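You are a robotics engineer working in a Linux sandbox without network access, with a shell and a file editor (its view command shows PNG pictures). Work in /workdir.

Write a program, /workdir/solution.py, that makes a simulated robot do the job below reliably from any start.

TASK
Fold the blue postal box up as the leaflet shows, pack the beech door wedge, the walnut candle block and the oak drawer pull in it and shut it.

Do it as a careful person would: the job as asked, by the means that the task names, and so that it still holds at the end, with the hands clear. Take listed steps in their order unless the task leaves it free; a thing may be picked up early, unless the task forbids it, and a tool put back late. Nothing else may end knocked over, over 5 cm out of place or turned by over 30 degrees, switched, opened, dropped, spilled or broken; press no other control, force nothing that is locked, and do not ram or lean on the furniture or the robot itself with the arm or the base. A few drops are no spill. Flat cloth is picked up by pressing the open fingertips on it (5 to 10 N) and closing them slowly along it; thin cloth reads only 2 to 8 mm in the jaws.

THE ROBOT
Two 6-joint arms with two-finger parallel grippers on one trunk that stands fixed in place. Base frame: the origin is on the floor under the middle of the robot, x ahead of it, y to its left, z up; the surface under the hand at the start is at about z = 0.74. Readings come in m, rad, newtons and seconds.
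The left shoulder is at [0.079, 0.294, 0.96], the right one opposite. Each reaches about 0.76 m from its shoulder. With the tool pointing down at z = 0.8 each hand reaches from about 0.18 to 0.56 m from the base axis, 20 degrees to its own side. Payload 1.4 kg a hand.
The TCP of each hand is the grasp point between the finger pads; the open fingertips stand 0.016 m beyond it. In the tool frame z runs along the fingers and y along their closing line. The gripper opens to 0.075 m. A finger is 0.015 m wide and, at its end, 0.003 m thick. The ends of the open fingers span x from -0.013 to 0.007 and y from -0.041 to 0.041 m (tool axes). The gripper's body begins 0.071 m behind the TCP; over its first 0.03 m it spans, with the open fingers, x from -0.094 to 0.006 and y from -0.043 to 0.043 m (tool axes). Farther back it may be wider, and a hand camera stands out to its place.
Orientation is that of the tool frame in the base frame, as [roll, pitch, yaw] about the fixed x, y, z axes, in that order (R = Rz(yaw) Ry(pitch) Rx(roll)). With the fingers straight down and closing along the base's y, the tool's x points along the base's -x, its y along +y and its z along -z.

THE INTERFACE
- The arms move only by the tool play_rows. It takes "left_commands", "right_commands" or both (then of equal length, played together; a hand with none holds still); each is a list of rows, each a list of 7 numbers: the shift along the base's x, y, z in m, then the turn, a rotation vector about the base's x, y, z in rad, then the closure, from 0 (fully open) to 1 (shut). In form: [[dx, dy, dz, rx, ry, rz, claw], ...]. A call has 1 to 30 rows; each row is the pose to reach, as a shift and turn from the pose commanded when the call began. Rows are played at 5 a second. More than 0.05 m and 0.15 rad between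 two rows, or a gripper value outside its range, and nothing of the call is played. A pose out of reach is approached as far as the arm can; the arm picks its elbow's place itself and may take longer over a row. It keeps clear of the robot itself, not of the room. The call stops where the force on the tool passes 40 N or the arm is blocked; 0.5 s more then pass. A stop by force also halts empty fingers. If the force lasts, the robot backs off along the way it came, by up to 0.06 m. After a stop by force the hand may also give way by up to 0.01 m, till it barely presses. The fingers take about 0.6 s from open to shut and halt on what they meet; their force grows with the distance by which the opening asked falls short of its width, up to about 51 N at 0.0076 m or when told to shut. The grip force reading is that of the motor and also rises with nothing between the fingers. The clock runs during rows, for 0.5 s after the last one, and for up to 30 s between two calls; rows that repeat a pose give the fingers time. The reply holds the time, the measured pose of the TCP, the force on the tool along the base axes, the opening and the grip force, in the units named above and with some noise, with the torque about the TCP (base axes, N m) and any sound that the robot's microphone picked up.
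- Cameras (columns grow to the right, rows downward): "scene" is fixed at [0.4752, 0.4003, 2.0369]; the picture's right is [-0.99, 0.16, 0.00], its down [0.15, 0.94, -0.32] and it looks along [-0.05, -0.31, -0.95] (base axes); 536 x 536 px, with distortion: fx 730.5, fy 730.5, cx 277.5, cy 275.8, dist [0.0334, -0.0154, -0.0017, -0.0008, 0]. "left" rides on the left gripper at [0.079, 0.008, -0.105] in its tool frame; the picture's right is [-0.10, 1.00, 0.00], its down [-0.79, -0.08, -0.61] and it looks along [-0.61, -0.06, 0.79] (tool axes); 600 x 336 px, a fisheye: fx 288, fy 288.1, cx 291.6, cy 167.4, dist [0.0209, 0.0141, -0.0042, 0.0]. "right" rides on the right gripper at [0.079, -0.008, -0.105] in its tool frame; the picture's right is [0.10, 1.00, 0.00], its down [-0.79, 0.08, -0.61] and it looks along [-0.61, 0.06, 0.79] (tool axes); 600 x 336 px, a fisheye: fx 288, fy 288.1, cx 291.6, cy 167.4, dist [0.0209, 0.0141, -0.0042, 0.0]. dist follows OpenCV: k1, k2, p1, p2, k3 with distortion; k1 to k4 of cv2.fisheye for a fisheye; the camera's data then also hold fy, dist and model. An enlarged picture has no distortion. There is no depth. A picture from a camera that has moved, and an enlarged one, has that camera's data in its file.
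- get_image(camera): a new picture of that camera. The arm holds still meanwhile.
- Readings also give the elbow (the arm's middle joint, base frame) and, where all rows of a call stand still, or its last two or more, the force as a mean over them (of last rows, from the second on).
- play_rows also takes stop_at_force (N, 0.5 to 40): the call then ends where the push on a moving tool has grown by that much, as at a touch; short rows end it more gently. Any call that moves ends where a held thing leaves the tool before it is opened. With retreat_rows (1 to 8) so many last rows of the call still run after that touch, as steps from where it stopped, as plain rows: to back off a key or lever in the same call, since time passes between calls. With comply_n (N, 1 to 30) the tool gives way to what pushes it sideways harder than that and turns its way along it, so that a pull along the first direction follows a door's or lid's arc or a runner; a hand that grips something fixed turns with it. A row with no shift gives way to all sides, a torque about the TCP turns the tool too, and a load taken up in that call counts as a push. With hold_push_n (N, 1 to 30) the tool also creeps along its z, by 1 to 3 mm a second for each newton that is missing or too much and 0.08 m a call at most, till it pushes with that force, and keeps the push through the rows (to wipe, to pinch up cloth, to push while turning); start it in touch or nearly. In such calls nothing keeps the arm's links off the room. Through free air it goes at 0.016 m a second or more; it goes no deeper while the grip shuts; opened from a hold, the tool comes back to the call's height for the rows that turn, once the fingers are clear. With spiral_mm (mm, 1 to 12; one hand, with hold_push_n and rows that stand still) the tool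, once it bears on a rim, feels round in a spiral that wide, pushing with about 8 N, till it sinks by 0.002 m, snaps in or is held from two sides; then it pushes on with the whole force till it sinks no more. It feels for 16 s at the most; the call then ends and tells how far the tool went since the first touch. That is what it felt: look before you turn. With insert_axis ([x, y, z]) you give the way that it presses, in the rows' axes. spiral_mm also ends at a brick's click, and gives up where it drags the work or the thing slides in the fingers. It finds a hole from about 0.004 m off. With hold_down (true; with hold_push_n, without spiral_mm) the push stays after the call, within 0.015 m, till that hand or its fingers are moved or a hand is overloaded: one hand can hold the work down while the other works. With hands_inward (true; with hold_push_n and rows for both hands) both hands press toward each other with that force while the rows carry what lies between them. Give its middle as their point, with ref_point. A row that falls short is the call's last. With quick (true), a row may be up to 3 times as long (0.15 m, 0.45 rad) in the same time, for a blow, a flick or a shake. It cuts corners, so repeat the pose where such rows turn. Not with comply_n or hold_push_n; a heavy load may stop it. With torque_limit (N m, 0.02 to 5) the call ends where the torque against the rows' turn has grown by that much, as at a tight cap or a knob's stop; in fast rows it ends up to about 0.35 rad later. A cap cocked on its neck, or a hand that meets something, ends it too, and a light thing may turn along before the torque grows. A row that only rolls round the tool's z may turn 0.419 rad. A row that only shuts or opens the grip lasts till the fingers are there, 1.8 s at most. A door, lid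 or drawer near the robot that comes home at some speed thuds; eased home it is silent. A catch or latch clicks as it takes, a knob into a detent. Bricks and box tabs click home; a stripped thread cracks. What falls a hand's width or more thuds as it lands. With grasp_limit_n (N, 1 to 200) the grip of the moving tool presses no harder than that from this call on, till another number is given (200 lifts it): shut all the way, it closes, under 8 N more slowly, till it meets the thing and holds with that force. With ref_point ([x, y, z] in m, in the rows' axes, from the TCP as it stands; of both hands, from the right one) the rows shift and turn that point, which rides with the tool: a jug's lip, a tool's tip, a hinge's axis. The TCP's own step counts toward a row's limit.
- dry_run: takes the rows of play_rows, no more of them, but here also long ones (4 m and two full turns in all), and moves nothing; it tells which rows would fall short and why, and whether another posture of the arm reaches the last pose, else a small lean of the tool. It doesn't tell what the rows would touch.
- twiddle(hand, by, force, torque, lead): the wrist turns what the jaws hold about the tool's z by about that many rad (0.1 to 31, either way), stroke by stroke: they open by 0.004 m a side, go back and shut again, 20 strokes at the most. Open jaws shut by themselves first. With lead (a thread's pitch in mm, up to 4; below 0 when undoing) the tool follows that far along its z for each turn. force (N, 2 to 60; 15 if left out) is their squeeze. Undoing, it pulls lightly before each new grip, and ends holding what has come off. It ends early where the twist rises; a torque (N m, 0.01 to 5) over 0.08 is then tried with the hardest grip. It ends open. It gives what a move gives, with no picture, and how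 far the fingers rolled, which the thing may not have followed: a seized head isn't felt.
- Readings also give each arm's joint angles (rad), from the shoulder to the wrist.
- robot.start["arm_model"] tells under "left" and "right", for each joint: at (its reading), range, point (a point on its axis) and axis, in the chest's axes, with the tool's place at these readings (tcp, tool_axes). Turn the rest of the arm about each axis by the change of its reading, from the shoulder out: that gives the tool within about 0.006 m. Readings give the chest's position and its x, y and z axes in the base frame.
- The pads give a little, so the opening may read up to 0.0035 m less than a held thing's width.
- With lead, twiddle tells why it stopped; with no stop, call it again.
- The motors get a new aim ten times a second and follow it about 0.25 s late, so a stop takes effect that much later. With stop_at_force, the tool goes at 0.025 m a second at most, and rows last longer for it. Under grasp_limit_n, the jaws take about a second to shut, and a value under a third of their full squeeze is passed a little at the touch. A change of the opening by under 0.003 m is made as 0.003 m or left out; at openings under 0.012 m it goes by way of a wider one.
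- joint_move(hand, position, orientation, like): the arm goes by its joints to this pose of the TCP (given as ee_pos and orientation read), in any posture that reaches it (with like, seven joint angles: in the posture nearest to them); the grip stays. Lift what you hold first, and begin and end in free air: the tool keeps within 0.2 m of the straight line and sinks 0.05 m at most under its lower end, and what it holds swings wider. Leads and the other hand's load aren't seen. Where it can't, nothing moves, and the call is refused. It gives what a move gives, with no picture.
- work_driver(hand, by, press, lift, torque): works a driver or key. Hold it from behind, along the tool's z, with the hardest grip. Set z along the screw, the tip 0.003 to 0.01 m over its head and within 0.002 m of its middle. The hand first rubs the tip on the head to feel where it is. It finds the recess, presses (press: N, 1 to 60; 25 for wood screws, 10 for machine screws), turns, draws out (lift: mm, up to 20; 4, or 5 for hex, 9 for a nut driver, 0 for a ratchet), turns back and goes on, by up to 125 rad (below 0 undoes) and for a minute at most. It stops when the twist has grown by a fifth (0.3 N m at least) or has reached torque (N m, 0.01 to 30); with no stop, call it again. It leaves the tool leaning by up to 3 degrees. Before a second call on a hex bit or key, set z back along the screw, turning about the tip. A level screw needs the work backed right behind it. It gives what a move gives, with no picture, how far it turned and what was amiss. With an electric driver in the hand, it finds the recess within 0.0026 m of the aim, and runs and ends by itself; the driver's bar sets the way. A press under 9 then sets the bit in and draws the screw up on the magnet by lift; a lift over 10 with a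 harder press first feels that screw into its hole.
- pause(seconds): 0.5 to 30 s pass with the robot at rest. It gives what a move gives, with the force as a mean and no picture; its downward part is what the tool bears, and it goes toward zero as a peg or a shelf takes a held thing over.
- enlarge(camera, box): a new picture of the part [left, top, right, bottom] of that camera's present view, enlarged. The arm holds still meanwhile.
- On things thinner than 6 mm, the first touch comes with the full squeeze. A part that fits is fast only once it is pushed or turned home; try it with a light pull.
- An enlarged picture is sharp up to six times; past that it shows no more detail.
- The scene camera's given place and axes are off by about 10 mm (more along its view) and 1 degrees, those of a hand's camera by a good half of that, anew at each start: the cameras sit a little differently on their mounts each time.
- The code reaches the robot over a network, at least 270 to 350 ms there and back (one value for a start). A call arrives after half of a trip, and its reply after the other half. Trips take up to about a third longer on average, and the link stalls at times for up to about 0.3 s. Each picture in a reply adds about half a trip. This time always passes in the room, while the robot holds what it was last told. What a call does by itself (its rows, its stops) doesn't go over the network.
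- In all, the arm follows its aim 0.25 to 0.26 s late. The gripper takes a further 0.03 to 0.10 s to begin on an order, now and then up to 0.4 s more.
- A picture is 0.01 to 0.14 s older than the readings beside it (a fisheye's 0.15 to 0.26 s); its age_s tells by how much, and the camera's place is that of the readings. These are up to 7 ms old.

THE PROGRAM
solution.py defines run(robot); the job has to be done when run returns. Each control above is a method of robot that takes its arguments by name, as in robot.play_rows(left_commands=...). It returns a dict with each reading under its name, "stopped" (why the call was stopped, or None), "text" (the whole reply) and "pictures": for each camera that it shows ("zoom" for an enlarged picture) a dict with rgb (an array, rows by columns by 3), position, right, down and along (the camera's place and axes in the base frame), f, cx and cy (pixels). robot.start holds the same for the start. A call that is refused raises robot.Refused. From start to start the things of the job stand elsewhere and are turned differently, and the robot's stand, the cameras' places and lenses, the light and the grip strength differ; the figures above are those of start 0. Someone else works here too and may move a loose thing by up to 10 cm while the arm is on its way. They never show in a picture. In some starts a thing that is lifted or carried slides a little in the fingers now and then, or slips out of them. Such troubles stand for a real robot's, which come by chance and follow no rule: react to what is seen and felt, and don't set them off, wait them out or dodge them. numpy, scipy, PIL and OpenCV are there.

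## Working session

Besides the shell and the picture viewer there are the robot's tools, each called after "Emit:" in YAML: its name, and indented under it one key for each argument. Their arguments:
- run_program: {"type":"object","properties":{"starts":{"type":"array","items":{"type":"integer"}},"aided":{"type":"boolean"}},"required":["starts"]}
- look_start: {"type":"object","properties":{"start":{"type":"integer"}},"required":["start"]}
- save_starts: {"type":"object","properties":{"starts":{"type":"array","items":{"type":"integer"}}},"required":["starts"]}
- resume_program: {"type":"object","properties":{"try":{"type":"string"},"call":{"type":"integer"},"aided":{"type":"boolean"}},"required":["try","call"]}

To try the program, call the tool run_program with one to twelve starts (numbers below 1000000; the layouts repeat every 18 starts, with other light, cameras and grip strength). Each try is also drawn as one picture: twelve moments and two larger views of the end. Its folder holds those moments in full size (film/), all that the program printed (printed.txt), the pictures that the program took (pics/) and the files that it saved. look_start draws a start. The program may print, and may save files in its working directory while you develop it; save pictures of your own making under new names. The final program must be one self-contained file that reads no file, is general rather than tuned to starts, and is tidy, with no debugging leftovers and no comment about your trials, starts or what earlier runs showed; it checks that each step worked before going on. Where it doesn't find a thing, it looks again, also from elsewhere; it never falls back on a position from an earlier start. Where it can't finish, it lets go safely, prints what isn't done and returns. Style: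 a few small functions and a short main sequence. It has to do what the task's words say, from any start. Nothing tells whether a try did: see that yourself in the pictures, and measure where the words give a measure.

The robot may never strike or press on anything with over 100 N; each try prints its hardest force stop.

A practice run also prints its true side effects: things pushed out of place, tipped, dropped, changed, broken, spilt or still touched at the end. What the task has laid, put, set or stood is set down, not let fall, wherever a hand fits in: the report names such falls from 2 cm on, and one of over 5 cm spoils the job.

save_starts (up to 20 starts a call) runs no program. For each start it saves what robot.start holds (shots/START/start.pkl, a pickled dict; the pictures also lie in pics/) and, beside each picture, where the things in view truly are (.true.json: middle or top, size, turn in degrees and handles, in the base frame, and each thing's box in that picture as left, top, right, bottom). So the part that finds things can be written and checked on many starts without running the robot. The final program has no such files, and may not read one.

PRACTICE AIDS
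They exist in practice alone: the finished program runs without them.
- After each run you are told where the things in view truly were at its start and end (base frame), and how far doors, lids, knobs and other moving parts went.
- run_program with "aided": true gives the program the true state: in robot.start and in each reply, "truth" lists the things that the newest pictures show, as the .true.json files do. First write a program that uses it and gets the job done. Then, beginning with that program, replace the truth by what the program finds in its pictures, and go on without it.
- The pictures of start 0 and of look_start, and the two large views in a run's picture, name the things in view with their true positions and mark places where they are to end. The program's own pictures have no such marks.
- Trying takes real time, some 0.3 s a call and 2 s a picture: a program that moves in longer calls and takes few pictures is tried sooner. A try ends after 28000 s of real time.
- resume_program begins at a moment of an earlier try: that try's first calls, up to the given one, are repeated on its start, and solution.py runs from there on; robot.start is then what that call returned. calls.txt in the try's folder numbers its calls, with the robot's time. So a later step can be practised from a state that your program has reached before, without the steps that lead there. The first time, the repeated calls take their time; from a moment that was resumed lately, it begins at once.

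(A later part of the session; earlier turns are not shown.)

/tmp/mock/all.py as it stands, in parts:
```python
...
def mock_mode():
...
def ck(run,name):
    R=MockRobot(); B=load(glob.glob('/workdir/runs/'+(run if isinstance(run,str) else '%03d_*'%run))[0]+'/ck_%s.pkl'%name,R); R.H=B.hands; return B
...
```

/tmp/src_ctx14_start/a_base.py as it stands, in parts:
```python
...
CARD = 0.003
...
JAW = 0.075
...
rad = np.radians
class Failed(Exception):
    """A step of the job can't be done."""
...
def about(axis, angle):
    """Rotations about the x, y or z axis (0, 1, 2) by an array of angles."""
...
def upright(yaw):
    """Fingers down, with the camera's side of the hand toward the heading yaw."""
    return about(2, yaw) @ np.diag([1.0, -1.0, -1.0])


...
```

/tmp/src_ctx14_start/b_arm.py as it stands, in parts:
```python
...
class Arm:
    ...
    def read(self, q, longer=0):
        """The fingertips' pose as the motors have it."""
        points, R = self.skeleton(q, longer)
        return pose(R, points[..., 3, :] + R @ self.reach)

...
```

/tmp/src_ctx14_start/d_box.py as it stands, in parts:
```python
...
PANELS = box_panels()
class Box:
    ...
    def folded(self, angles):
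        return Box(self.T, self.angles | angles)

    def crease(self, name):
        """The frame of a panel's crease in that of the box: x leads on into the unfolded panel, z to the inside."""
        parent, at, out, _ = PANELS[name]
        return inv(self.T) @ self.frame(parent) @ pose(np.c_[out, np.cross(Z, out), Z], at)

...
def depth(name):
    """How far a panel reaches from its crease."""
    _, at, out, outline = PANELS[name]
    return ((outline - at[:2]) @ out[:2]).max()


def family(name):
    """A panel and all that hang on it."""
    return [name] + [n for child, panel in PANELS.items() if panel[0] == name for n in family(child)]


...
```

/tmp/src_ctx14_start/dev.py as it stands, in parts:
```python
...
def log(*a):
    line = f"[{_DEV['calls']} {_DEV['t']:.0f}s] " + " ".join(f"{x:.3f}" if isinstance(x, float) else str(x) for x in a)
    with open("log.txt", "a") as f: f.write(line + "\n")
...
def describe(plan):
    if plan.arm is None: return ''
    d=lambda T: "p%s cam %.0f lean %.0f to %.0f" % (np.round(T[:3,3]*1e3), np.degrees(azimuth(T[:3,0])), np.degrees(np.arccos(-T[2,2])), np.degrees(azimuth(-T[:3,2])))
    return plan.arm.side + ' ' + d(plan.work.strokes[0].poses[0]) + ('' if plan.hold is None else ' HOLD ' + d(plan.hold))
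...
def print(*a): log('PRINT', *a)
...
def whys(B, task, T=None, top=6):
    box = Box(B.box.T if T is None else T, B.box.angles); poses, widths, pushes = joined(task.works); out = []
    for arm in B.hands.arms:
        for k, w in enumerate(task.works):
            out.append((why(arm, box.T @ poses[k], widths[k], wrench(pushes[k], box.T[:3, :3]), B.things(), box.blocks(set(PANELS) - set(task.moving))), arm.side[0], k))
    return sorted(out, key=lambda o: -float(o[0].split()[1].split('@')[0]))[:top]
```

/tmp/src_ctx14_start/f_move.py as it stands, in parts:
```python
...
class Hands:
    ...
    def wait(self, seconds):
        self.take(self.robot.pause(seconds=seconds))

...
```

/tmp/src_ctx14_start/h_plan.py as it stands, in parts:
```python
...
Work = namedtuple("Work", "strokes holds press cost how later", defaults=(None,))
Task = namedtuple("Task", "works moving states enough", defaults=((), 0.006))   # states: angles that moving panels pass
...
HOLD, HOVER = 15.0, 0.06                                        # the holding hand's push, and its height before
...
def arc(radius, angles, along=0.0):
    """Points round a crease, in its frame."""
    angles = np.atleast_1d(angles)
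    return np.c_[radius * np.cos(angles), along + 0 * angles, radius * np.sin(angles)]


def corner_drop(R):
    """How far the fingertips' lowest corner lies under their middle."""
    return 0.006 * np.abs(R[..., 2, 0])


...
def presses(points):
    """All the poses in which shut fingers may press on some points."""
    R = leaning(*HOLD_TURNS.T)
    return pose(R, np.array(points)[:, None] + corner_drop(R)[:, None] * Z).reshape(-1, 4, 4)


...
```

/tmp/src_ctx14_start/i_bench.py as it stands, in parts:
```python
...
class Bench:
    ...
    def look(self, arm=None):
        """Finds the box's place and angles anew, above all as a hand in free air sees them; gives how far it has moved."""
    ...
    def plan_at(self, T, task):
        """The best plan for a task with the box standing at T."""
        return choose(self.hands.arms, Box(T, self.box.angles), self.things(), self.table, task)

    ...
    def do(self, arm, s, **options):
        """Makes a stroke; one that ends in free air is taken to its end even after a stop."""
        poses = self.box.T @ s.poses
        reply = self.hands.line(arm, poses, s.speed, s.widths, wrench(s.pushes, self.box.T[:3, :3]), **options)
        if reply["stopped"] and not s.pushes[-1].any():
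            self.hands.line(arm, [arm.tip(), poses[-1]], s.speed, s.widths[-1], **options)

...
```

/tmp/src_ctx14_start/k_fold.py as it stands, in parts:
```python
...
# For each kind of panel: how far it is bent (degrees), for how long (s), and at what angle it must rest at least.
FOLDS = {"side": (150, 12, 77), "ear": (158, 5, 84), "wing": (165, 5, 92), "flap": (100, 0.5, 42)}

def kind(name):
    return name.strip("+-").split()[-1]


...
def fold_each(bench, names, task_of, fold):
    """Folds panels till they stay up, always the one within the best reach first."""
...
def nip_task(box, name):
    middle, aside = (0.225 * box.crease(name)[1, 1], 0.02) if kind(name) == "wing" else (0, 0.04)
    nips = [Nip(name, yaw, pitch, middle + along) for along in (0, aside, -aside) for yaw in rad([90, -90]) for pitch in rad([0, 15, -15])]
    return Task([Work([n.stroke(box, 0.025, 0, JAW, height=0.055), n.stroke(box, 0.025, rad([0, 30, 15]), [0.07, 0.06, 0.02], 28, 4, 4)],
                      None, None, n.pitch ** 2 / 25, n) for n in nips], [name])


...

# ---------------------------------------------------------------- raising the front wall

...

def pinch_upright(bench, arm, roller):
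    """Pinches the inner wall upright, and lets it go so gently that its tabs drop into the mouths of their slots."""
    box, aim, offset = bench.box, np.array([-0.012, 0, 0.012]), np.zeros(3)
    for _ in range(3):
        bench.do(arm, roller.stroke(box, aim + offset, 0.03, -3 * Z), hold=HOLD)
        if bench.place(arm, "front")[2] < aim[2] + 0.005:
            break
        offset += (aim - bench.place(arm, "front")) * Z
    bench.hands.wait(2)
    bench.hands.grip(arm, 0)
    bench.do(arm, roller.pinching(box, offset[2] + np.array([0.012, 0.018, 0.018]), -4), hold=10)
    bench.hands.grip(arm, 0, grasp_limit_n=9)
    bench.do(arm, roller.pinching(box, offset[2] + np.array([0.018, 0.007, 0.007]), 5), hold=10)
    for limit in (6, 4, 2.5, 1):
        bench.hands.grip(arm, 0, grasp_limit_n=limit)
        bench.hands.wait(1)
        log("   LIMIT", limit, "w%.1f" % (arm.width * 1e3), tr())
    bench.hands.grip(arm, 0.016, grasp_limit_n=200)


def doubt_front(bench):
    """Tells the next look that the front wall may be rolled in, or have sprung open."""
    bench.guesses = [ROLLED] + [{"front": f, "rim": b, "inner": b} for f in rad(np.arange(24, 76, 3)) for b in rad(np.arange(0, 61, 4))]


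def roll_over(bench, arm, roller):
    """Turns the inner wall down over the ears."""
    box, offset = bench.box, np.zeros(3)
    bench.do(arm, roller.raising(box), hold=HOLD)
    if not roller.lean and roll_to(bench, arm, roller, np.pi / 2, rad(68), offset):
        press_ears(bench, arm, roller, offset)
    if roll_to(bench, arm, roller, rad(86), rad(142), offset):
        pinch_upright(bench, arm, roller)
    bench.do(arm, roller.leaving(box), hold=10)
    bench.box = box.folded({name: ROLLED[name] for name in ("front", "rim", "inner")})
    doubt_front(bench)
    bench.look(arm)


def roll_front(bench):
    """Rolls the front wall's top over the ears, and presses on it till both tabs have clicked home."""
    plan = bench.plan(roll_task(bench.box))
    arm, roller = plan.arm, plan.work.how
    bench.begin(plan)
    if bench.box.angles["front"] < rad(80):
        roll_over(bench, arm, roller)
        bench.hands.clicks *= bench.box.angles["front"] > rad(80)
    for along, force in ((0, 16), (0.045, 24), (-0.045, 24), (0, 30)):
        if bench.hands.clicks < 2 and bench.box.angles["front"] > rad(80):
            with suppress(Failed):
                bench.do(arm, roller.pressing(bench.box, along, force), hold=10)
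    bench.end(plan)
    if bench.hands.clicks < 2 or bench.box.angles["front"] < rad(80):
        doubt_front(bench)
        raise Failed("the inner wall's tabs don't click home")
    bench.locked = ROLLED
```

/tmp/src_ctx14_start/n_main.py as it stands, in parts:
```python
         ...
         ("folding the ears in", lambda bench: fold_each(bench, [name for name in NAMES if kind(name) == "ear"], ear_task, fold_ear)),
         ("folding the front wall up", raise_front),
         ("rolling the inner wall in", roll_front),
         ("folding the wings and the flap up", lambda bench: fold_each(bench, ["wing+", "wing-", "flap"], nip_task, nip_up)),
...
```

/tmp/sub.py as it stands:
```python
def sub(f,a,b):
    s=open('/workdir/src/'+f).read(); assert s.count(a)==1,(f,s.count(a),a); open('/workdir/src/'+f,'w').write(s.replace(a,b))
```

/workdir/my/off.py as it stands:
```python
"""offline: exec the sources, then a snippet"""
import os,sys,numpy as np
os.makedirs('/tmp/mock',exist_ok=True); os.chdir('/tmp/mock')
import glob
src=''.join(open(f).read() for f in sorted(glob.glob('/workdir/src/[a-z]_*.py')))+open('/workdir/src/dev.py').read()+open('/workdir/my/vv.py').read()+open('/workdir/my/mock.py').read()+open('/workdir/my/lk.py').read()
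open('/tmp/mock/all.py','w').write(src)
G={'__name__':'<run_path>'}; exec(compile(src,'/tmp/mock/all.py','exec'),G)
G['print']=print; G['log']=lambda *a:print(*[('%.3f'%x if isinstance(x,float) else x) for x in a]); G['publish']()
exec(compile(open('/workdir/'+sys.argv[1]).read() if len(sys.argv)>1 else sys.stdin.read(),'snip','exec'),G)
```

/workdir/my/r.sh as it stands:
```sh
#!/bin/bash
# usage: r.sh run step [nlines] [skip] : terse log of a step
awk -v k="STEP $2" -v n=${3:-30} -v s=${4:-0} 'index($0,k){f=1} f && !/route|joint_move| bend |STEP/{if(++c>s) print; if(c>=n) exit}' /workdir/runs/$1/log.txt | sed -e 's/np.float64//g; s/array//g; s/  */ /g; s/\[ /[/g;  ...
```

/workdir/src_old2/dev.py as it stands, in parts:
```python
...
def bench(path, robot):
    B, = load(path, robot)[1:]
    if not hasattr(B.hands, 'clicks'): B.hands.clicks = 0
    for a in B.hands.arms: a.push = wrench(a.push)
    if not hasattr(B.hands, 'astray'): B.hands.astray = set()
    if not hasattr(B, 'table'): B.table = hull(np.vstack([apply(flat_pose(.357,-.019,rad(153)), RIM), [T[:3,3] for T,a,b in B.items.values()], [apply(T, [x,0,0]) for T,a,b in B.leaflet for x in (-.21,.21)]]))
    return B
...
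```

```bash
cd /workdir; PYTHONPATH=my python3 - <<'E'
from sub import sub
s=open('src/k_fold.py').read()
a=s.index('# ---------------------------------------------------------------- raising the front wall')
b=s.index('def pinch_upright')
new='''# ---------------------------------------------------------------- the front wall, and the inner wall over the ears

ROLLED = {name: rad(angle) for name, angle in (("front", 90), ("rim", 81), ("inner", 98), ("side+", 89), ("side-", 89),
                                               ("front ear+", 90), ("front ear-", 90))}
OFFSETS = np.array([[-0.018, 0, -0.028], [0.025, 0, 0.015]])       # how far a hand that lags may be aimed off its way


def bend_of(box):
    """How far the inner wall is turned from the front wall."""
    return box.angles["rim"] + box.angles["inner"]


def behind_edge(front, bend, sink):
    """Where a fingertip stands behind the inner wall, so far under its edge, in the frame of the front wall's crease."""
    slope = front + bend
    edge = arc(0.0508, front) + arc(0.0069, front + bend / 2) + arc(0.0491, slope) + arc(CARD / 2, slope - np.pi / 2)
    return edge - arc(sink, np.maximum(slope, np.pi / 2))


def rolling_front(bends):
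    """At what angle the front wall stands while a finger holds the inner wall turned so far."""
    return np.interp(bends, rad([50, 60, 74, 88, 102]), rad([55, 67, 76, 83, 86]))


def rolling_finger(bends):
    """Where that finger is."""
    sink = np.interp(bends, rad([115, 145]), [0.014, 0.012])
    return behind_edge(rolling_front(bends), bends, sink) + np.outer(np.interp(bends, rad([60, 120]), [0.003, 0]), X)


class Roller:
    """The outer finger raises the front wall and backs it, and the inner one rolls its top over the ears."""

    def __init__(self, R, anew):
        self.R, self.lean = R, rad(26) * anew       # anew: the top is bent right over from an earlier try

    def stroke(self, box, points, widths, pushes=(0, 0, 0), speed=0.06, side=0 * X, lean=0.0):
        return stroke(box.crease("front"), about(1, lean) @ self.R, np.array(points) + corner_drop(self.R) * Z, widths, pushes, speed, side)

    def raising(self, box):
        """Comes down behind the wall, and takes it up by its ridge."""
        fronts = np.linspace(box.angles["front"], np.pi / 2, 6)
        points = arc(0.0508, fronts) + 0.002 * X - np.outer(np.interp(fronts, rad([0, 50, 90]), [-0.002, 0.008, 0.014]), Z)
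        behind = max(points[0, 0], behind_edge(fronts[0], bend_of(box), 0)[0, 0]) + 0.014
        pushes = [-4, 0, 0] + np.outer((1 - fronts).clip(0), [-2, 0, 2.5])
        return self.stroke(box, np.vstack([[behind, 0, 0.11], [behind, 0, points[0, 2]], points]), JAW, np.vstack([0 * X, 0 * X, pushes]), 0.05, X)

    def freeing(self, box):
        return self.stroke(box, [[0.046, 0, 0.037], [0.052, 0, 0.115]], JAW, speed=0.08, side=X)

    def entering(self, box):
        """The inner finger comes down behind the inner wall; over one that is bent right over, it is lifted instead."""
        if self.lean:
            return self.stroke(box, [[0.002, 0, 0.036]] * 2, [JAW, 0.046], -4 * X, side=X, lean=self.lean)
        return self.stroke(box, behind_edge(box.angles["front"], bend_of(box), 0.014) + [[0.017, 0, 0.036], [0.017, 0, 0.002]], 0.05, side=-X)

    def rolling(self, box, bend, height, offset=0):
        """From the given height of the inner finger on; the outer one closes in only once it is below the wall's top."""
        lean = np.clip((height - 0.036) / 0.04, 0, self.lean)
        point = rolling_finger(bend)
        push = arc(np.interp(bend, rad([50, 85]), [1, 5]), rolling_front(bend) + bend + np.pi / 2)
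        width = (0.0055 - point[0, 0]) / np.cos(lean) if height - 0.04 * lean < 0.043 else 0.05
        return self.stroke(box, point + offset, width, np.minimum(push, [2, 0, 9]), side=-X, lean=lean)

    def pinching(self, box, heights, press=0):
        return self.stroke(box, np.outer(heights, Z) - 0.0035 * X, 0, -press * Z, 0.03)

    def leaving(self, box):
        return self.stroke(box, np.outer([0.01, 0.015, 0.02, 0.09], Z), [0.03, 0.05, 0.07, 0.07], speed=0.08)

    def pressing(self, box, along, force):
        top = np.array([-0.006, along, 0.054])
        return self.stroke(box, top + np.outer([0.012, 0, 0, 0, 0, 0.012], Z), 0.003, np.outer([0, 2, force, force, 0, 0], -Z))


def roll_task(box):
    holds = presses([[u, v, CARD] for v in (0.05, 0.11, 0.18, 0.26) for u in (0, 0.02, -0.02)])
    rollers = [Roller(upright(yaw) @ about(1, pitch), bend_of(box) > rad(78)) for yaw in (np.pi / 2, -np.pi / 2) for pitch in rad([0, 15, -15, 30, -30])]
    return Task([Work([roller.raising(box), roller.entering(box.folded({"front": rad(52)})),
                       *(roller.rolling(box, bend, 0.04) for bend in rad([90, 160])), roller.leaving(box)],
                      holds, np.array([0, -4.2, -HOLD]), abs(roller.R[2, 0]) / 140, roller) for roller in rollers],
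                family("front") + ["front ear+", "front ear-"], [{"front": a, "rim": b, "inner": 0} for a, b in rad([[45, 45], [90, 50], [90, 100]])])


def doubt_front(bench):
    """Tells the next look that the front wall may be rolled in, or have sprung open."""
    bench.guesses = [ROLLED] + [{"front": f, "rim": b, "inner": b} for f in rad(np.arange(24, 76, 3)) for b in rad(np.arange(0, 61, 4))]


def raise_front(bench, arm, roller):
    """Bends the front wall upright, so that it stays half way up."""
    box = bench.box
    bench.do(arm, roller.raising(box), hold=HOLD)
    bench.box = box.folded({"front": rad(50)})
    doubt_front(bench)
    bench.hands.wait(1)
    bench.do(arm, roller.freeing(box), hold=HOLD)
    bench.look(arm)
    if bench.box.angles["front"] < rad(35):
        raise Failed("the front wall doesn't stay up")


def roll_down(bench, arm, roller):
    """Turns the inner wall down in steps, each from where the finger has got to; tells whether it got there."""
    bends, offset = rad(np.arange(181)), np.zeros(3)
    for _ in range(14):
        place = bench.place(arm, "front", -1) * [1, 0, 1]
        bend = bends[np.linalg.norm(rolling_finger(bends) - place, axis=1).argmin()]
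        log("   BEND", round(np.degrees(rolling_front(bend))), round(np.degrees(bend)), "place", np.round(place * 1e3)[::2], "offset", np.round(offset * 1e3)[::2])
        if bend > rad(142):
            return True
        aim = min(bend + rad(15 if rad(68) < bend < rad(115) else 25), rad(154))
        bench.do(arm, roller.rolling(bench.box, aim, place[2], offset), hold=HOLD)
        offset += 0.5 * (rolling_finger(aim)[0] - bench.place(arm, "front", -1)) * [1, 0, 1]
        offset.clip(*OFFSETS, offset)
    return False


'''
s=s[:a]+new+s[b:]
a=s.index('def doubt_front', s.index('def pinch_upright'))
b=s.index('def roll_front')
s=s[:a]+'''def roll_over(bench, arm, roller):
    """Turns the inner wall down over the ears."""
    if roller.lean:
        bench.do(arm, roller.raising(bench.box), hold=HOLD)
    elif bench.box.angles["front"] < rad(42):
        raise_front(bench, arm, roller)
    box = bench.box
    bench.do(arm, roller.entering(box), hold=HOLD)
    if roll_down(bench, arm, roller):
        pinch_upright(bench, arm, roller)
    bench.do(arm, roller.leaving(box), hold=10)
    bench.box = box.folded({name: ROLLED[name] for name in ("front", "rim", "inner")})
    doubt_front(bench)
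    bench.look(arm)


'''+s[b:]
open('src/k_fold.py','w').write(s)
sub('k_fold.py','"ear": (158, 5, 84), "wing"','"ear": (158, 5, 84), "rim": (98, 1, 40), "wing"')
sub('k_fold.py','if kind(name) == "wing" else (0, 0.04)','if kind(name) == "wing" else (0, 0.011 if name == "rim" else 0.04)')
sub('k_fold.py','n.pitch ** 2 / 25, n) for n in nips], [name])','n.pitch ** 2 / 25, n) for n in nips], family(name))')
sub('d_box.py','''    """How far a panel reaches from its crease."""
    _, at, out, outline = PANELS[name]
    return ((outline - at[:2]) @ out[:2]).max()''','''    """How far a panel reaches from its crease; the inner wall counts as a part of the rim."""
    _, at, out, _ = PANELS[name]
    return ((PANELS[name.replace("rim", "inner")][3] - at[:2]) @ out[:2]).max()''')
sub('n_main.py','("folding the front wall up", raise_front),','''("creasing the front wall's top", lambda bench: fold_each(bench, ["rim"], nip_task, nip_up)),''')
sub('n_main.py','("rolling the inner wall in", roll_front)','("folding the front wall up and rolling it in", roll_front)')
E
./b.sh 'auto(robot, last=4)'; cat my/mock_all.sh; time python3 my/off.py my/m2.py 10 1
```

```text
#!/bin/bash
cd /workdir; python3 my/off.py my/m2.py 0 1 2 3 4 5 6 7 8 > /tmp/m_a.txt 2>&1 &
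python3 my/off.py my/m2.py 9 10 11 12 13 14 15 16 17 > /tmp/m_b.txt 2>&1; wait; cat /tmp/m_a.txt /tmp/m_b.txt | sed -E "${1:-s/x/x/}" | cut -c1-330
10 (39,-12,150) | 19 17 | 18 15 -2 S(42,-12,138) 11 -1000 S(38,-15,150) 11 | 4 | 16 | -1000 S(44,0,150) 16 17 1 S(44,-3,162) 14 | -3 S(38,-12,162) 10 | o7 | b5 | w-45 D10 w9 | 16 t=765 calls=248 cpu=24
1 (38,-14,101) | 20 20 | 7 -4 S(40,-12,125) 14 -5 S(34,-6,173) 18 20 | 1 | 19 | 17 -1000 S(38,3,-163) 11 -14 S(38,0,173) 11 | 4 | o9 | b-7 S(32,-3,-139) b-2 | w10 | -21 S(40,3,-175) 18 t=796 calls=253 cpu=24
real	0m49.988s
user	0m48.564s
sys	0m1.477s
```

```bash
cd /workdir; python3 my/off.py <<'E'
mock_mode()
import glob
for r in ['070_start19','070_start20','070_start27','070_start28','070_start30','070_start31']:
    B=ck(r,'2')
    t=nip_task(B.box,'rim'); p=B.plan_at(B.box.T,t)
    print(r,{n:round(np.degrees(a)) for n,a in B.box.angles.items() if 'front e' in n or 'side' in n},'%.0f'%(p.room*1e3),describe(p),whys(B,t,top=3))
    p=B.plan_at(B.box.T,t._replace(moving=t.moving+['front ear+','front ear-'])); print('    %.0f'%(p.room*1e3),describe(p))
    B.box=B.box.folded({'rim':rad(48)})
    t=roll_task(B.box); p=B.plan_at(B.box.T,t); print('    roll %.0f'%(p.room*1e3),describe(p),whys(B,t,top=2))
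E
```

```text
070_start19 {'side+': 83, 'front ear+': 85, 'side-': 81, 'front ear-': 91} 3 left p[  11. -145.   60.] cam -0 lean 15 to 1 [('card 6@3', 'l', 8), ('card 3@3', 'l', 2), ('card 1@2', 'l', 14)]
    17 left p[   0. -145.   60.] cam -0 lean 15 to 1
    roll 19 left p[   0. -149.  112.] cam -0 lean 0 to -180 HOLD p[  0. 110.   6.] cam -23 lean 30 to 150 [('joint 28@1 j0', 'l', 2), ('card 21@2', 'l', 0)]
070_start20 {'side+': 81, 'front ear+': 91, 'side-': 80, 'front ear-': 93} -2 left p[ -11. -144.   58.] cam -0 lean 0 to 90 [('card 8@3', 'l', 8), ('card 5@3', 'l', 2), ('card 3@2', 'l', 14)]
    -1 left p[ -11. -144.   58.] cam -0 lean 0 to 90
    roll 19 left p[  -0. -149.  112.] cam -0 lean 0 to -180 HOLD p[ -0. 110.   3.] cam -0 lean 12 to 90 [('card 38@2', 'r', 4), ('card 25@2', 'l', 0)]
070_start27 {'side+': 77, 'front ear+': 91, 'side-': 83, 'front ear-': 92} -2 right p[  -0. -145.   58.] cam -0 lean 0 to 90 [('give 1@2', 'r', 8), ('give 0@2', 'r', 2), ('give -1@2', 'r', 14)]
    14 right p[  11. -145.   58.] cam -0 lean 0 to 90
    roll 12 left p[   0. -149.  114.] cam -0 lean 30 to -0 HOLD p[  0. 110.   3.] cam 0 lean 12 to 90 [('things 16@1', 'l', 4), ('things 16@1', 'r', 0)]
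070_start28 {'side+': 82, 'front ear+': 92, 'side-': 82, 'front ear-': 89} -0 left p[  11. -144.   60.] cam -0 lean 15 to 2 [('give 3@2', 'l', 8), ('give 1@2', 'l', 2), ('give -1@2', 'l', 14)]
    -0 left p[  11. -144.   60.] cam -0 lean 15 to 2
    roll 15 left p[   0. -149.  114.] cam -0 lean 30 to -0 HOLD p[  0. 110.   6.] cam -23 lean 30 to 150 [('things 31@1', 'l', 4), ('joint 7@8 j0', 'l', 2)]
070_start30 {'side+': 80, 'front ear+': 93, 'side-': 82, 'front ear-': 89} 1 right p[  11. -145.   60.] cam -0 lean 15 to 0 [('give 4@2', 'r', 8), ('give 3@2', 'r', 2), ('card 0@2', 'r', 14)]
    9 right p[ -11. -145.   58.] cam -0 lean 0 to 90
    roll 6 left p[  -0. -149.  114.] cam -0 lean 30 to -0 HOLD p[ -0. 110.   3.] cam 0 lean 12 to 90 [('joint 41@7 j0', 'r', 2), ('joint 21@8 j0', 'r', 0)]
070_start31 {'side+': 81, 'front ear+': 94, 'side-': 84, 'front ear-': 92} -1000  [('joint -68@3 j6', 'l', 10), ('joint -69@3 j6', 'l', 4), ('joint -69@3 j6', 'l', 16)]
    -1000 
    roll -1000  [('joint -81@7 j6', 'l', 6), ('joint -82@7 j6', 'l', 8)]
```

Emit:
resume_program:
  try: "070_start20"
  call: 214
  aided: true

```text
start 20: the program ran to its end; ended at 979 s after 226 calls; force stops 0; side effects: none; picture: runs/071_start20/film.png
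truly, at the start (base frame, m): blue postal box middle [0.459, -0.03, 0.741], turned 140.0 degrees; beech door wedge middle [0.726, -0.023, 0.754], turned -10.0 degrees; blue postal box inside top [0.458, -0.031, 0.743], turned 140.0 degrees; walnut candle block middle [0.742, 0.121, 0.754], turned -53.0 degrees; oak drawer pull middle [0.644, 0.191, 0.754], turned -111.0 degrees; blue postal box right back ear middle [0.304, -0.038, 0.741], turned to 0.0 degrees (shut 90.0, open 0.0); blue postal box right lid wing middle [0.244, -0.126, 0.741], turned to 0.0 degrees (shut 90.0, open 0.0); blue postal box back wall middle [0.389, -0.111, 0.741], turned to -0.0 degrees (shut 90.0, open 0.0); blue postal box lid middle [0.323, -0.189, 0.741], turned to 0.0 degrees (shut 90.0, open 0.0); blue postal box right front ear middle [0.443, 0.125, 0.741], turned to -0.0 degrees (shut 90.0, open 0.0); blue postal box right side middle [0.373, 0.043, 0.741], turned to 0.0 degrees (shut 90.0, open 0.0); blue postal box lid flap middle [0.26, -0.263, 0.741], turned to 0.0 degrees (shut 90.0, open 0.0); blue postal box left lid wing middle [0.398, -0.257, 0.741], turned to 0.0 degrees (shut 90.0, open 0.0); blue postal box left back ear middle [0.475, -0.183, 0.741], turned to 0.0 degrees (shut 90.0, open 0.0); blue postal box front wall middle [0.528, 0.052, 0.741], turned to -0.0 degrees (shut 90.0, open 0.0); blue postal box wall top middle [0.547, 0.074, 0.741], turned to -0.0 degrees (shut 90.0, open 0.0)
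truly, at the end (base frame, m): blue postal box middle [0.416, -0.022, 0.742], turned 176.0 degrees; beech door wedge middle [0.726, -0.023, 0.754], turned -10.0 degrees; blue postal box inside top [0.416, -0.024, 0.743], turned 176.0 degrees; walnut candle block middle [0.742, 0.121, 0.754], turned -53.0 degrees; oak drawer pull middle [0.644, 0.191, 0.754], turned -111.0 degrees; blue postal box inner wall middle [0.423, 0.067, 0.798], turned to 72.0 degrees (shut 90.0, open 0.0); blue postal box wall top middle [0.425, 0.09, 0.785], turned to 33.8 degrees (shut 90.0, open 0.0); blue postal box back wall middle [0.408, -0.129, 0.742], turned to -0.0 degrees (shut 90.0, open 0.0); blue postal box front wall middle [0.423, 0.075, 0.762], turned to 52.3 degrees (shut 90.0, open 0.0); blue postal box right back ear middle [0.348, -0.095, 0.771], turned to 90.0 degrees (shut 90.0, open 0.0); blue postal box left back ear middle [0.471, -0.108, 0.77], turned to 83.7 degrees (shut 90.0, open 0.0); blue postal box right front ear middle [0.361, 0.062, 0.771], turned to 88.0 degrees (shut 90.0, open 0.0); blue postal box left front ear middle [0.482, 0.052, 0.77], turned to 88.2 degrees (shut 90.0, open 0.0); blue postal box lid middle [0.4, -0.231, 0.741], turned to 0.0 degrees (shut 90.0, open 0.0); blue postal box right side middle [0.326, -0.015, 0.767], turned to 81.6 degrees (shut 90.0, open 0.0); blue postal box left side middle [0.505, -0.029, 0.767], turned to 83.5 degrees (shut 90.0, open 0.0)
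truly, parts that move: blue postal box right back ear turns from 90 (shut) to 0 (open) degrees: 0 at the start, -4.1 to 156 on the way, 90 at the end; blue postal box right lid wing turns from 90 (shut) to 0 (open) degrees: 0 at the start, 0 to 0.2 on the way, 0.2 at the end; blue postal box back wall turns from 90 (shut) to 0 (open) degrees: -0 at the start, -0.7 to 4.9 on the way, -0 at the end; blue postal box lid turns from 90 (shut) to 0 (open) degrees: 0 at the start, -0.3 to 0.6 on the way, 0 at the end; blue postal box right front ear turns from 90 (shut) to 0 (open) degrees: -0 at the start, -4.1 to 157.5 on the way, 88 at the end; blue postal box right side turns from 90 (shut) to 0 (open) degrees: 0 at the start, 0 to 136.6 on the way, 81.6 at the end; blue postal box lid flap turns from 90 (shut) to 0 (open) degrees: 0 at the start, 0 to 0.1 on the way, 0 at the end; blue postal box left lid wing turns from 90 (shut) to 0 (open) degrees: 0 at the start, 0 to 0.4 on the way, 0.3 at the end
```

```bash
cd /workdir; ls runs | tail -2; cut -c1-170 runs/071*/log.txt | sed -E 's/ flex \[[^]]*\] \[[^]]*\]//; s/\[ +/[/g; s/ +/ /g' | head -120
```

```text
070_start40
071_start20
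[214 523s] RESUMED /workdir/runs/070_start20/ck_2.pkl
[214 523s] STEP 3 creasing the front wall's top
[214 523s] plan ['rim'] -0.003 left p[-11. -144. 58.] cam -0 lean 0 to 90
[214 523s] SLIDE from [0.396 -0.034 -173.184] to [0.42 -0.03 174.842]
[214 523s] route 0 2.536 0.000
[216 530s] joint_move right
[217 530s] item err beech [1. -1. -0.] [(0.754, 0)]
[217 530s] refit beech [0.75 0. 0. ] [0.76]
[218 530s] item err walnut [1. -1. 88.] [(0.754, 0)]
[218 530s] refit walnut [0. 0. -1.492] [0.87]
[219 530s] item err oak [1. 1. -180.] [(0.754, 0)]
[219 530s] refit oak [0. 0. 0.] [0.9]
[219 530s] plan ['floor'] 0.020 right p[91. -40. 84.] cam 90 lean 0 to -180
[219 530s] route 0 3.431 0.000
[222 537s] look share 0.75 0.1s moved 1 err -0.3 -0.0 0.1 | side+=81
[229 549s] look share 0.76 0.1s moved 5 err 0.1 0.6 -0.0 | front=0 side+=82 box=(416, -31, 176.0, 0)
[229 549s] slid [2.097 -0.275 0.87 ]
[229 549s] plan ['rim'] 0.004 left p[11. -144. 60.] cam -0 lean 15 to 1
[229 549s] route 0 3.338 0.000
[232 556s] look share 0.65 0.1s moved 0 err -0.1 0.9 -0.0 frontE-:+3 | 
[232 556s] NIP rim 0 12 2 dig 3 toward -0.39 far 0.40 pitch -15
[233 561s] at [22 -159 -5] off [11 -6 -9] F [0 -4 27] w67 rim=1
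[234 564s] at [17 -153 12] off [6 -1 -4] F [4 -3 25] w65 rim=14 inner=14
[235 567s] at [10 -161 31] off [-1 -3 1] F [0 0 -4] w75 rim=1 inner=-1 box=(416, -30, 176.0, 0)
[237 567s] look share 0.71 0.5s moved 1 err -0.1 1.4 0.0 | 
[237 567s] NIP rim 6 12 2 dig 3 toward -0.35 far 0.40 pitch -15
[238 573s] at [20 -158 -1] off [9 -5 -5] F [1 -5 27] w67 box=(416, -29, 176.0, 0)
[239 577s] at [19 -151 17] off [8 -3 -5] F [3 -4 24] w58 rim=21 inner=21 side+=84 frontE+=103
[240 580s] at [12 -158 29] off [1 -1 -1] F [1 1 -4] w74 rim=5 inner=4 side+=82 frontE+=93
[242 580s] look share 0.70 0.5s moved 2 err 0.1 0.8 -0.1 frontE-:+3 | 
[242 580s] NIP rim 8 12 2 dig 3 toward -0.36 far 0.40 pitch -15
[243 586s] at [22 -158 -1] off [11 -5 -5] F [1 -4 27] w65 inner=5 frontE+=92
[244 590s] at [20 -151 16] off [9 -2 -6] F [3 -4 23] w55 rim=21 inner=28 side+=83 frontE+=101
[245 594s] at [10 -158 30] off [-1 1 0] F [0 0 -3] w75 rim=6 inner=9 side+=81 frontE+=93 box=(416, -30, 176.0, 0)
[247 594s] look share 0.71 0.5s moved 1 err -0.4 0.4 0.0 inner:-9 | 
[247 594s] NIP rim 13 12 2 dig 3 toward -0.35 far 0.40 pitch -15
[248 599s] at [20 -156 -1] off [9 -5 -5] F [2 -4 26] w65 frontE+=92 box=(416, -29, 176.0, 0)
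[249 603s] at [20 -150 16] off [9 -2 -6] F [4 -4 24] w55 rim=21 inner=36 side+=84 frontE+=102
[250 606s] at [11 -158 30] off [0 0 -1] F [1 1 -4] w75 rim=6 inner=12 side+=81 frontE+=93
[252 606s] look share 0.70 0.5s moved 1 err -0.4 0.2 0.0 rim:+10 inner:-12 frontE-:+3 | 
[252 606s] NIP rim 16 12 2 dig 3 toward -0.35 far 0.40 pitch -15
[253 612s] at [20 -156 -1] off [9 -5 -5] F [1 -5 27] w65 inner=13 frontE+=92 box=(416, -27, 176.0, 0)
[254 616s] TEXT ['stopped in row 14 (left hand): the held thing left the tool; the commanded pose is now the measured one']
[254 616s] at [18 -153 19] off [7 -6 -3] F [0 -1 3] w51 rim=19 inner=42 side+=83 frontE+=100
[255 621s] at [12 -154 27] off [1 3 -3] F [1 1 -4] w75 rim=8 inner=18 side+=81 frontE+=93 box=(416, -31, 175.0, 0)
[256 622s] joint_move left
[258 622s] look share 0.71 0.5s moved 3 err -0.4 0.4 0.0 rim:+15 inner:-17 frontE-:+3 | 
[258 622s] NIP rim 23 12 2 dig 3 toward -0.35 far 0.40 pitch -15
[259 628s] at [20 -154 -2] off [9 -5 -5] F [2 -4 26] w65 frontE+=92 box=(416, -29, 175.0, 0)
[260 631s] at [19 -145 14] off [8 -1 -7] F [3 -5 25] w51 rim=16 inner=55 side+=85 frontE+=103
[261 635s] at [10 -155 30] off [-1 0 0] F [2 2 -4] w75 rim=8 inner=25 side+=82 frontE+=93
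[263 635s] LOOK share 0.70 0.5s moved 0 err -0.8 1.1 -0.0 rim:+21 inner:-24 frontE-:+3 | 
[263 635s] NIP rim 29 12 2 dig 3 toward -0.35 far 0.40 pitch -15
[264 640s] at [19 -152 -1] off [8 -6 -4] F [1 -3 26] w65 rim=7 inner=27 frontE+=92 box=(416, -27, 175.0, 0)
[265 644s] at [18 -136 13] off [7 4 -7] F [3 -4 25] w46 rim=22 inner=68 side+=85 frontE+=108
[266 648s] at [10 -153 28] off [-1 -1 -2] F [1 0 -4] w74 rim=9 inner=32 side+=82 frontE+=93
[268 648s] LOOK share 0.68 0.5s moved 3 err -1.7 0.5 0.1 rim:+29 inner:-32 frontE-:+3 | 
[268 648s] NIP rim 38 12 2 dig 3 toward -0.36 far 0.40 pitch -15
[269 653s] at [20 -146 -1] off [9 -5 -4] F [2 -5 26] w63 inner=37 frontE+=92 box=(416, -24, 175.0, 0)
[270 657s] at [19 -130 11] off [8 6 -8] F [3 -5 26] w40 rim=22 inner=80 side+=84 frontE+=110 box=(417, -24, 176.0, 0)
[271 659s] at [19 -127 10] off [8 3 -5] F [2 -6 26] w38 rim=20 inner=85 side+=85 frontE+=111
[273 664s] at [10 -152 28] off [-1 -1 -1] F [1 0 -4] w75 rim=9 inner=46 side+=82 frontE+=93 box=(417, -24, 175.0, 0)
[275 664s] LOOK share 0.66 0.4s moved 3 err -0.5 0.4 0.0 rim:+43 inner:-46 frontE-:+4 | 
[276 668s] CHECKPOINT 3 call 276 real 929 rim=9 inner=46 side+=82 backE+=90 frontE+=93 side-=79 backE-=84 frontE-=91 box=(417, -24, 175.0, 0)
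[276 668s] STEP 4 folding the front wall up and rolling it in
[276 668s] plan ['front'] 0.019 left p[0. -146. 112.] cam -0 lean 0 to -180 HOLD p[0. 110. 3.] cam 0 lean 12 to 90
[276 668s] route 0 2.069 0.000
[278 673s] joint_move right
[280 673s] LOOK share 0.52 0.1s moved 1 err 0.1 0.4 0.1 rim:+42 inner:-46 | 
[282 683s] at [0 -64 53] off [0 -18 15] F [8 -12 7] w75 front=62 rim=17 inner=66 side+=81 side-=78
[284 688s] at [0 -96 118] off [0 0 1] F [2 1 -3] w75 front=31 rim=10 inner=47 frontE+=92
[286 688s] look share 0.47 2.1s moved 1 err 0.3 -0.6 0.1 rim:+18 inner:-20 | 
[286 688s] PRINT the front wall doesn't stay up
[289 696s] route 0 2.484 0.000
[291 700s] look share 0.85 0.1s moved 2 err -0.1 0.2 0.0 | box=(417, -25, 175.0, 0)
[291 700s] plan ['front'] 0.016 left p[-0. -110. 113.] cam -0 lean 15 to -0 HOLD p[-0. 110. 3.] cam -0 lean 12 to 90
[291 700s] route 0 2.522 0.000
[294 705s] look share 0.53 0.1s moved 1 err -1.0 0.0 -0.0 rim:+18 inner:-19 | 
[296 714s] at [-3 -42 45] off [-3 4 5] F [8 -9 2] w75 front=91 inner=46 frontE+=95 frontE-=93
[298 719s] at [-1 -96 117] off [-1 0 -1] F [1 0 -4] w75 front=48 frontE+=93 frontE-=91
[300 719s] look share 0.51 1.9s moved 1 err -1.7 0.3 -0.0 front:-7 rim:+18 inner:-18 | 
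[301 725s] at [0 -162 78] off [0 -1 -2] F [-2 2 2] w50 
[301 725s] BEND 55 11 place [56. 75.] offset [0. 0.]
[302 726s] at [-5 -137 87] off [-5 4 0] F [7 -4 -1] w50 front=49
[302 726s] BEND 55 42 place [31. 84.] offset [2. -0.]
[303 728s] at [-3 -93 81] off [-3 7 -1] F [7 -6 0] w50 front=71 rim=13 inner=62
[303 728s] BEND 73 70 place [-13. 78.] offset [5. 0.]
[304 730s] at [-3 -79 64] off [-3 4 -5] F [7 -6 2] w50 front=77 rim=17 inner=80
[304 730s] BEND 83 87 place [-27. 61.] offset [4. 2.]
[305 732s] at [-4 -72 58] off [-4 3 1] F [6 -4 5] w50 front=84 inner=81 side-=80 frontE-=101
[305 732s] BEND 85 97 place [-34. 56.] offset [3. 1.]
[306 733s] at [-5 -70 54] off [-5 4 5] F [1 1 9] w50 front=90 side-=82 frontE-=109
[306 733s] BEND 86 103 place [-36. 51.] offset [4. -2.]
[307 735s] at [-4 -69 51] off [-4 7 9] F [1 2 11] w50 front=91 inner=82 frontE+=96 side-=83 frontE-=111
[307 735s] BEND 86 107 place [-38. 49.] offset [5. -6.]
[308 736s] at [-4 -67 50] off [-4 10 14] F [-2 6 14] w50 front=92 rim=18 inner=84 frontE+=98 side-=84
[308 736s] BEND 86 108 place [-39. 48.] offset [7. -10.]
[309 738s] at [-4 -67 49] off [-4 12 17] F [1 5 15] w50 inner=86 side+=82 side-=85
[309 738s] BEND 86 110 place [-39. 46.] offset [10. -14.]
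[310 739s] at [-5 -68 47] off [-5 15 21] F [1 5 17] w50 front=91 inner=88 frontE+=97 side-=86 frontE-=110
[310 739s] BEND 86 112 place [-38. 45.] offset [12. -18.]
[311 740s] at [-4 -69 44] off [-4 16 24] F [0 4 19] w50 inner=90 side-=87
[311 740s] BEND 86 116 place [-37. 42.] offset [14. -22.]
[312 742s] at [-6 -70 24] off [-6 14 16] F [1 1 13] w34 front=89 rim=27.1 inner=111.8 side+=84 frontE+=90 side-=85 frontE-=90
[312 742s] BEND 86 147 place [-29. 22.] offset [14. -19.]
[313 743s] at [-6 -67 21] off [-6 2 6] F [6 -5 6] w31 rim=32.5 inner=114.3 side+=85 side-=86
[314 745s] at [-6 -68 17] off [-6 1 8] F [-2 0 9] w30 front=90 rim=33.9 inner=116.4 side+=86
[317 752s] at [-6 -79 11] off [-6 -1 -4] F [-2 4 -10] w8 rim=57.0 inner=122.3 back=2 side+=88 side-=88 box=(417, -24, 175.0, 2)
[319 755s] at [-4 -80 3] off [-4 -2 -1] F [0 1 7] w9 rim=59.7 inner=119.8 back=0 box=(416, -24, 176.0, 0)
[321 758s] LIMIT 6 w9.2 rim=60.4 inner=119.1
[323 761s] LIMIT 4 w9.2 rim=60.5 inner=119.0
[325 764s] LIMIT 2.500 w9.2 
[327 768s] LIMIT 1 w9.2 rim=60.6 inner=118.9
[329 772s] at [1 -79 95] off [1 3 2] F [1 0 -3] w69 front=52 rim=34 inner=72 frontE+=88 frontE-=88
[331 772s] look share 0.57 2.0s moved 3 err -1.9 -1.5 0.1 rim:+18 inner:-18 frontE+:+5 frontE-:+4 | 
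[334 778s] look share 0.61 0.1s moved 1 err -0.9 -1.7 0.1 rim:+17 inner:-17 frontE+:+5 frontE-:+5 | side+=82 side-=84
[334 778s] PRINT the inner wall's tabs don't click home
[338 786s] route 0 2.649 0.000
[340 790s] look share 0.80 1.3s moved 2 err -0.5 0.3 -0.0 | 
[340 790s] plan ['front'] 0.018 left p[0. -92. 112.] cam -0 lean 0 to -180 HOLD p[0. 110. 3.] cam -0 lean 12 to 90
```

```bash
cd /workdir; my/r.sh 070_start19 3 34 0 150; echo; my/r.sh 070_start24 3 22 0 150; for s in 20 27 28 29 30 31 32 34 35 40; do echo -n "$s: "; my/r.sh 070_start$s 3 60 0 400 | sed '/CHECKPOINT/,$d' | grep -c look; done
```

```text
[197] plan ['front'] 0.014 left p[0. -175. 53.] cam 1 lean 16 to -18
[200] look 0.55 0.1s moved 2 err 1.6 0.2 0.3 side+:+3 fE+:+3 | 
[202] at [6 -175 2] off [6 0 -1] F [2 -1 9] w40 
[203] at [7 -164 2] off [7 4 -1] F [7 -10 3] w41 
[204] at [-1 -109 80] off [-1 26 4] F [1 -1 -4] w40 front=1 rim=-1 inner=-1
[205] at [2 -172 44] off [2 3 1] F [-1 2 3] w40 
[207] look 0.49 0.8s moved 1 err 0.9 -0.5 0.3 side+:+3 fE+:+4 | 
[208] at [6 -173 2] off [6 2 -1] F [-1 1 9] w40 
[209] at [7 -163 2] off [7 5 -1] F [8 -11 4] w41 
[210] at [-1 -107 79] off [-1 28 2] F [0 0 -5] w40 
[211] at [1 -172 43] off [1 4 0] F [-1 2 2] w40 
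[213] look 0.49 0.8s moved 0 err 0.9 -0.4 0.3 side+:+3 fE+:+4 | 
[214] at [6 -174 2] off [6 1 -1] F [2 1 8] w40 
[215] at [6 -163 2] off [6 5 -1] F [7 -13 5] w41 inner=0
[216] at [-2 -108 81] off [-2 27 4] F [1 -2 -4] w40 inner=-1
[217] at [0 -172 44] off [0 3 1] F [0 1 3] w40 
[219] look 0.50 0.6s moved 0 err 0.6 -0.8 0.3 side+:+3 fE+:+4 | 
[220] at [5 -173 3] off [5 2 -1] F [-1 1 9] w40 
[221] at [6 -163 2] off [6 5 -1] F [7 -12 5] w41 
[222] at [-1 -108 80] off [-1 27 3] F [0 -2 -5] w40 
[223] at [1 -173 44] off [1 3 0] F [-1 1 2] w40 
[225] look 0.49 0.7s moved 0 err 0.4 -0.4 0.3 side+:+3 fE+:+4 | 
[226] at [4 -174 3] off [4 1 -1] F [-1 2 9] w40 
[227] at [5 -164 2] off [5 4 -1] F [6 -12 5] w41 
[228] at [-2 -108 79] off [-2 27 2] F [1 -1 -3] w40 
[229] at [0 -172 42] off [0 3 -1] F [0 1 3] w40 
[231] look 0.49 0.8s moved 0 err 0.9 -0.2 0.3 side+:+3 fE+:+4 | 
[231] PRINT the front wall doesn't come up
[237] look 0.75 0.1s moved 2 err 0.6 -0.9 -0.1 | 
[237] plan ['front'] 0.009 left p[-18. -175. 53.] cam 1 lean 16 to -18
[240] look 0.53 0.1s moved 2 err 0.6 -0.4 0.4 side+:+3 fE+:+4 | 
[242] at [-12 -174 2] off [6 1 -1] F [0 0 9] w40 
[243] at [-11 -164 2] off [7 5 -1] F [6 -11 4] w41 front=0 rim=0 inner=0
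[244] at [-19 -107 80] off [-1 28 3] F [0 -1 -5] w40 front=1 rim=-1 inner=-1

[206] plan ['front'] 0.018 left p[-18. -175. 52.] cam -0 lean 5 to -90
[210] look 0.46 0.1s moved 1 err -0.8 1.1 -0.2 | 
[212] at [-14 -175 0] off [4 0 -2] F [-1 -1 8] w40 
[213] at [-15 -162 1] off [3 6 -1] F [-2 -11 7] w41 
[214] at [-14 -126 74] off [4 9 -2] F [1 -4 -3] w40 front=23 rim=35 inner=14
[215] at [-20 -172 43] off [-2 3 1] F [0 0 3] w40 front=6 rim=14 inner=0
[218] look 0.39 1.1s moved 2 err -2.0 -0.3 -0.2 | 
[219] at [-15 -172 5] off [3 4 2] F [-1 1 5] w40 front=1 rim=12
[220] at [-16 -164 5] off [2 5 2] F [0 -4 4] w40 
[221] at [-15 -142 52] off [3 7 3] F [1 -3 -4] w40 front=18 rim=26 inner=7
[222] at [-15 -127 69] off [3 5 -1] F [1 -2 -4] w40 front=30 rim=29 inner=8
[223] at [-15 -101 87] off [3 5 -1] F [1 -2 -4] w40 front=47
[224] at [-15 -73 97] off [3 5 0] F [11 -5 -1] w40 front=67 rim=26 inner=7
[225] at [-18 -149 135] off [0 0 0] F [0 0 -4] w40 front=31 rim=15 inner=1
[228] look 0.63 1.4s moved 1 err -0.8 -0.8 -0.2 front:-3 | 
[228] CHECKPOINT 3 call 228 real 957 front=31 rim=15 inner=1 side+=83 bE+=86 fE+=91 side-=79 bE-=84 fE-=91 box=(385, 6, 165)
[228] plan ['front'] 0.017 left p[0. -206. 95.] cam -0 lean 15 to -0
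[232] look 0.40 0.2s moved 0 err -1.0 -1.1 -0.2 bE+:+3 | 
[234] at [0 -93 95] off [0 1 1] F [9 -5 0] w45 front=84 rim=24 inner=6
[234] BEND 90 23 place [-11. 92.] offset [0. 0.]
[235] at [2 -73 81] off [2 9 -3] F [5 -5 3] w51 front=92 rim=36 inner=11 side+=82 fE+=106 fE-=100
[235] BEND 90 59 place [-34. 79.] offset [5. 1.]
20: 3
27: 4
28: 3
29: 4
30: 4
31: 5
32: 5
34: 4
35: 5
40: 3
```

```bash
cd /workdir; for r in 068 070; do for d in runs/${r}_*; do s=$(basename $d); echo -n "$s: "; my/r.sh $s 3 60 0 400 | sed '/CHECKPOINT/,$d' | grep -E "plan \['front|at \[-?[0-9]+ -1(5[5-9]|6[0-9]) -?[0-3]\]|at \[-?[0-9]+ -1[0-3][0-9] (7[0-9]|8[0-3])\]" | head -7 | sed -E 's/^\[[0-9]+\] //; s/plan .*(left|right) p[^c]*cam/\1 cam/; s/at \[[-0-9]+ [-0-9]+ (-?[0-9]+)\] off \[[-0-9]+ /z\1 o[/; s/F \[[-0-9]+ /F[/; s/ w4.//; s/box=.*//; s/front=/f/; s/rim=/r/; s/inner=/i/' | tr '\n' '|' | cut -c1-260; echo; done; done
```

```text
068_start0: left cam -0 lean 5 to -90|z0 o[4 -1] F[-11 4] |z76 o[6 1] F[-5 -3] f31 r21 i14|z71 o[3 3] F[-4 -3] f34 r17 i9|

068_start10: plan ['front'] -1 |left cam 1 lean 16 to -18|z3 o[6 -1] F[-10 6] |z75 o[29 -1] F[0 -4] r3 i-2|z3 o[7 0] F[-11 7] |z73 o[11 -4] F[-4 -4] f21 r41 i13|z70 o[6 -2] F[-2 -6] f29 r35 i8|

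068_start12: left cam 1 lean 16 to -18|z80 o[15 4] F[-12 0] f30 r33 i13|z73 o[6 3] F[-12 0] f30 r30 i10|

068_start13: 
068_start14: right cam 179 lean 16 to -162|z2 o[0 -2] F[-17 -2] |z2 o[6 -1] F[5 8] |z3 o[8 -1] F[-17 0] |z74 o[17 -2] F[-9 0] f22 r44 i14|z72 o[8 0] F[-10 -2] f27 r38 i8|

068_start16: left cam 1 lean 16 to -18|z2 o[6 -2] F[-10 -2] |z79 o[5 2] F[-7 -1] f33 r15 i14 |

068_start2: left cam -0 lean 5 to -90|z0 o[4 -2] F[-14 3] |z74 o[8 -1] F[-4 -4] f25 r34 i12|z73 o[7 4] F[-4 -4] f32 r29 i9|

068_start3: left cam -0 lean 5 to -90|z2 o[5 0] F[-14 4] |z75 o[12 0] F[-4 -4] f23 r38 i14|z71 o[7 1] F[-4 -4] f31 r32 i8|

068_start5: left cam -0 lean 5 to -90|z1 o[4 -1] F[-12 4] |z79 o[24 4] F[-2 -3] f3 i-2|z1 o[4 0] F[-14 4] f1 i-1|z76 o[4 1] F[-6 -3] f33 r17 i13|z71 o[1 4] F[-4 -2] f35 r14 i9|

068_start6: left cam -0 lean 5 to -90|z1 o[6 -1] F[-12 6] |z76 o[29 1] F[-1 -4] f1 r1 i-2|z1 o[5 -1] F[-11 5] |z73 o[9 -2] F[-4 -4] f24 r34 i14|

068_start7: right cam -0 lean 5 to -90|left cam 1 lean 16 to -18|z3 o[5 0] F[-12 4] |z3 o[5 0] F[-17 4] f0 r0 i0|z3 o[2 0] F[-17 3] |z3 o[5 0] F[-15 4] |z79 o[18 2] F[-12 -1] f31 r35 i12|

068_start9: left cam 1 lean 16 to -18|z77 o[19 1] F[-12 0] f25 r44 i12|z74 o[10 1] F[-11 -1] f30 r37|

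070_start19: left cam 1 lean 16 to -18|z2 o[4 -1] F[-10 3] |z80 o[26 4] F[-1 -4] f1 r-1 i-1|z2 o[5 -1] F[-11 4] |z79 o[28 2] F[0 -5] |z2 o[5 -1] F[-13 5] i0|z81 o[27 4] F[-2 -4] i-1|

070_start20: left cam -0 lean 5 to -90|z0 o[5 -2] F[-13 3] |z76 o[7 1] F[-5 -3] f30 r24 i13|z3 o[3 0] F[-7 2] f1|z71 o[3 3] F[-5 -4] f32 r20 i9|

070_start24: left cam -0 lean 5 to -90|z1 o[6 -1] F[-11 7] |z74 o[9 -2] F[-4 -3] f23 r35 i14|

070_start27: left cam -0 lean 5 to -90|z1 o[5 -1] F[-16 3] |z81 o[34 6] F[-9 0] f1 r2 i-2|z2 o[5 0] F[-16 4] |z75 o[16 0] F[-12 -1] f23 r44 i12 |z71 o[11 1] F[-10 -2] f30 r36|

070_start28: left cam 1 lean 16 to -18|z2 o[7 -1] F[-11 0] |z77 o[8 0] F[-4 -2] f36 r16 i12|z74 o[-2 4] F[-4 -3] f37 r12 i8|

070_start29: left cam 1 lean 16 to -18|z2 o[6 -2] F[-13 4] |z78 o[32 2] F[-2 -4] r2 i-2|z2 o[6 -1] F[-13 4] |z73 o[13 -4] F[-3 -4] f23 r40 i12|z72 o[8 0] F[-1 -5] f30 r34 i8|

070_start30: left cam 1 lean 16 to -18|z3 o[4 0] F[-17 4] |z77 o[21 1] F[-11 -1] f28 r46 i9|z78 o[12 3] F[-11 -2] f32|

070_start31: plan ['front'] -1 |left cam 1 lean 16 to -18|z73 o[10 -4] F[-3 -5] f21 r41 i13|z71 o[6 -2] F[-2 -5] f28 r35 i8|

070_start32: right cam -1 lean 16 to -162|right cam 179 lean 16 to -162|z3 o[3 -1] F[-17 -1] |z72 o[16 -5] F[-10 0] f16 r56 i13|z72 o[10 -4] F[-9 -3] f26 r48|

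070_start34: left cam 1 lean 16 to -18|z2 o[6 -2] F[-14 4] |z81 o[35 4] F[0 -4] r5 i-2|z2 o[8 -2] F[-13 3] |z75 o[15 -2] F[-3 -4] f24 r40 i12 side+=81|z74 o[11 2] F[-7 -1] f34|

070_start35: left cam -0 lean 5 to -90|z2 o[5 0] F[-11 4] |z81 o[31 5] F[-8 -1] f1 r-1 i-1|z2 o[5 0] F[-17 3] |z81 o[32 6] F[-8 0] f0 r2 i-2|z2 o[5 0] F[-17 4] |z73 o[12 -3] F[-12 0] f20 r43 i13|

070_start40: left cam -1 lean 16 to -162|z2 o[5 -1] F[-11 2] |z78 o[4 2] F[-6 -2] f33 r14 i13|z73 o[0 6] F[-4 -3] f36 r9 i8|
```

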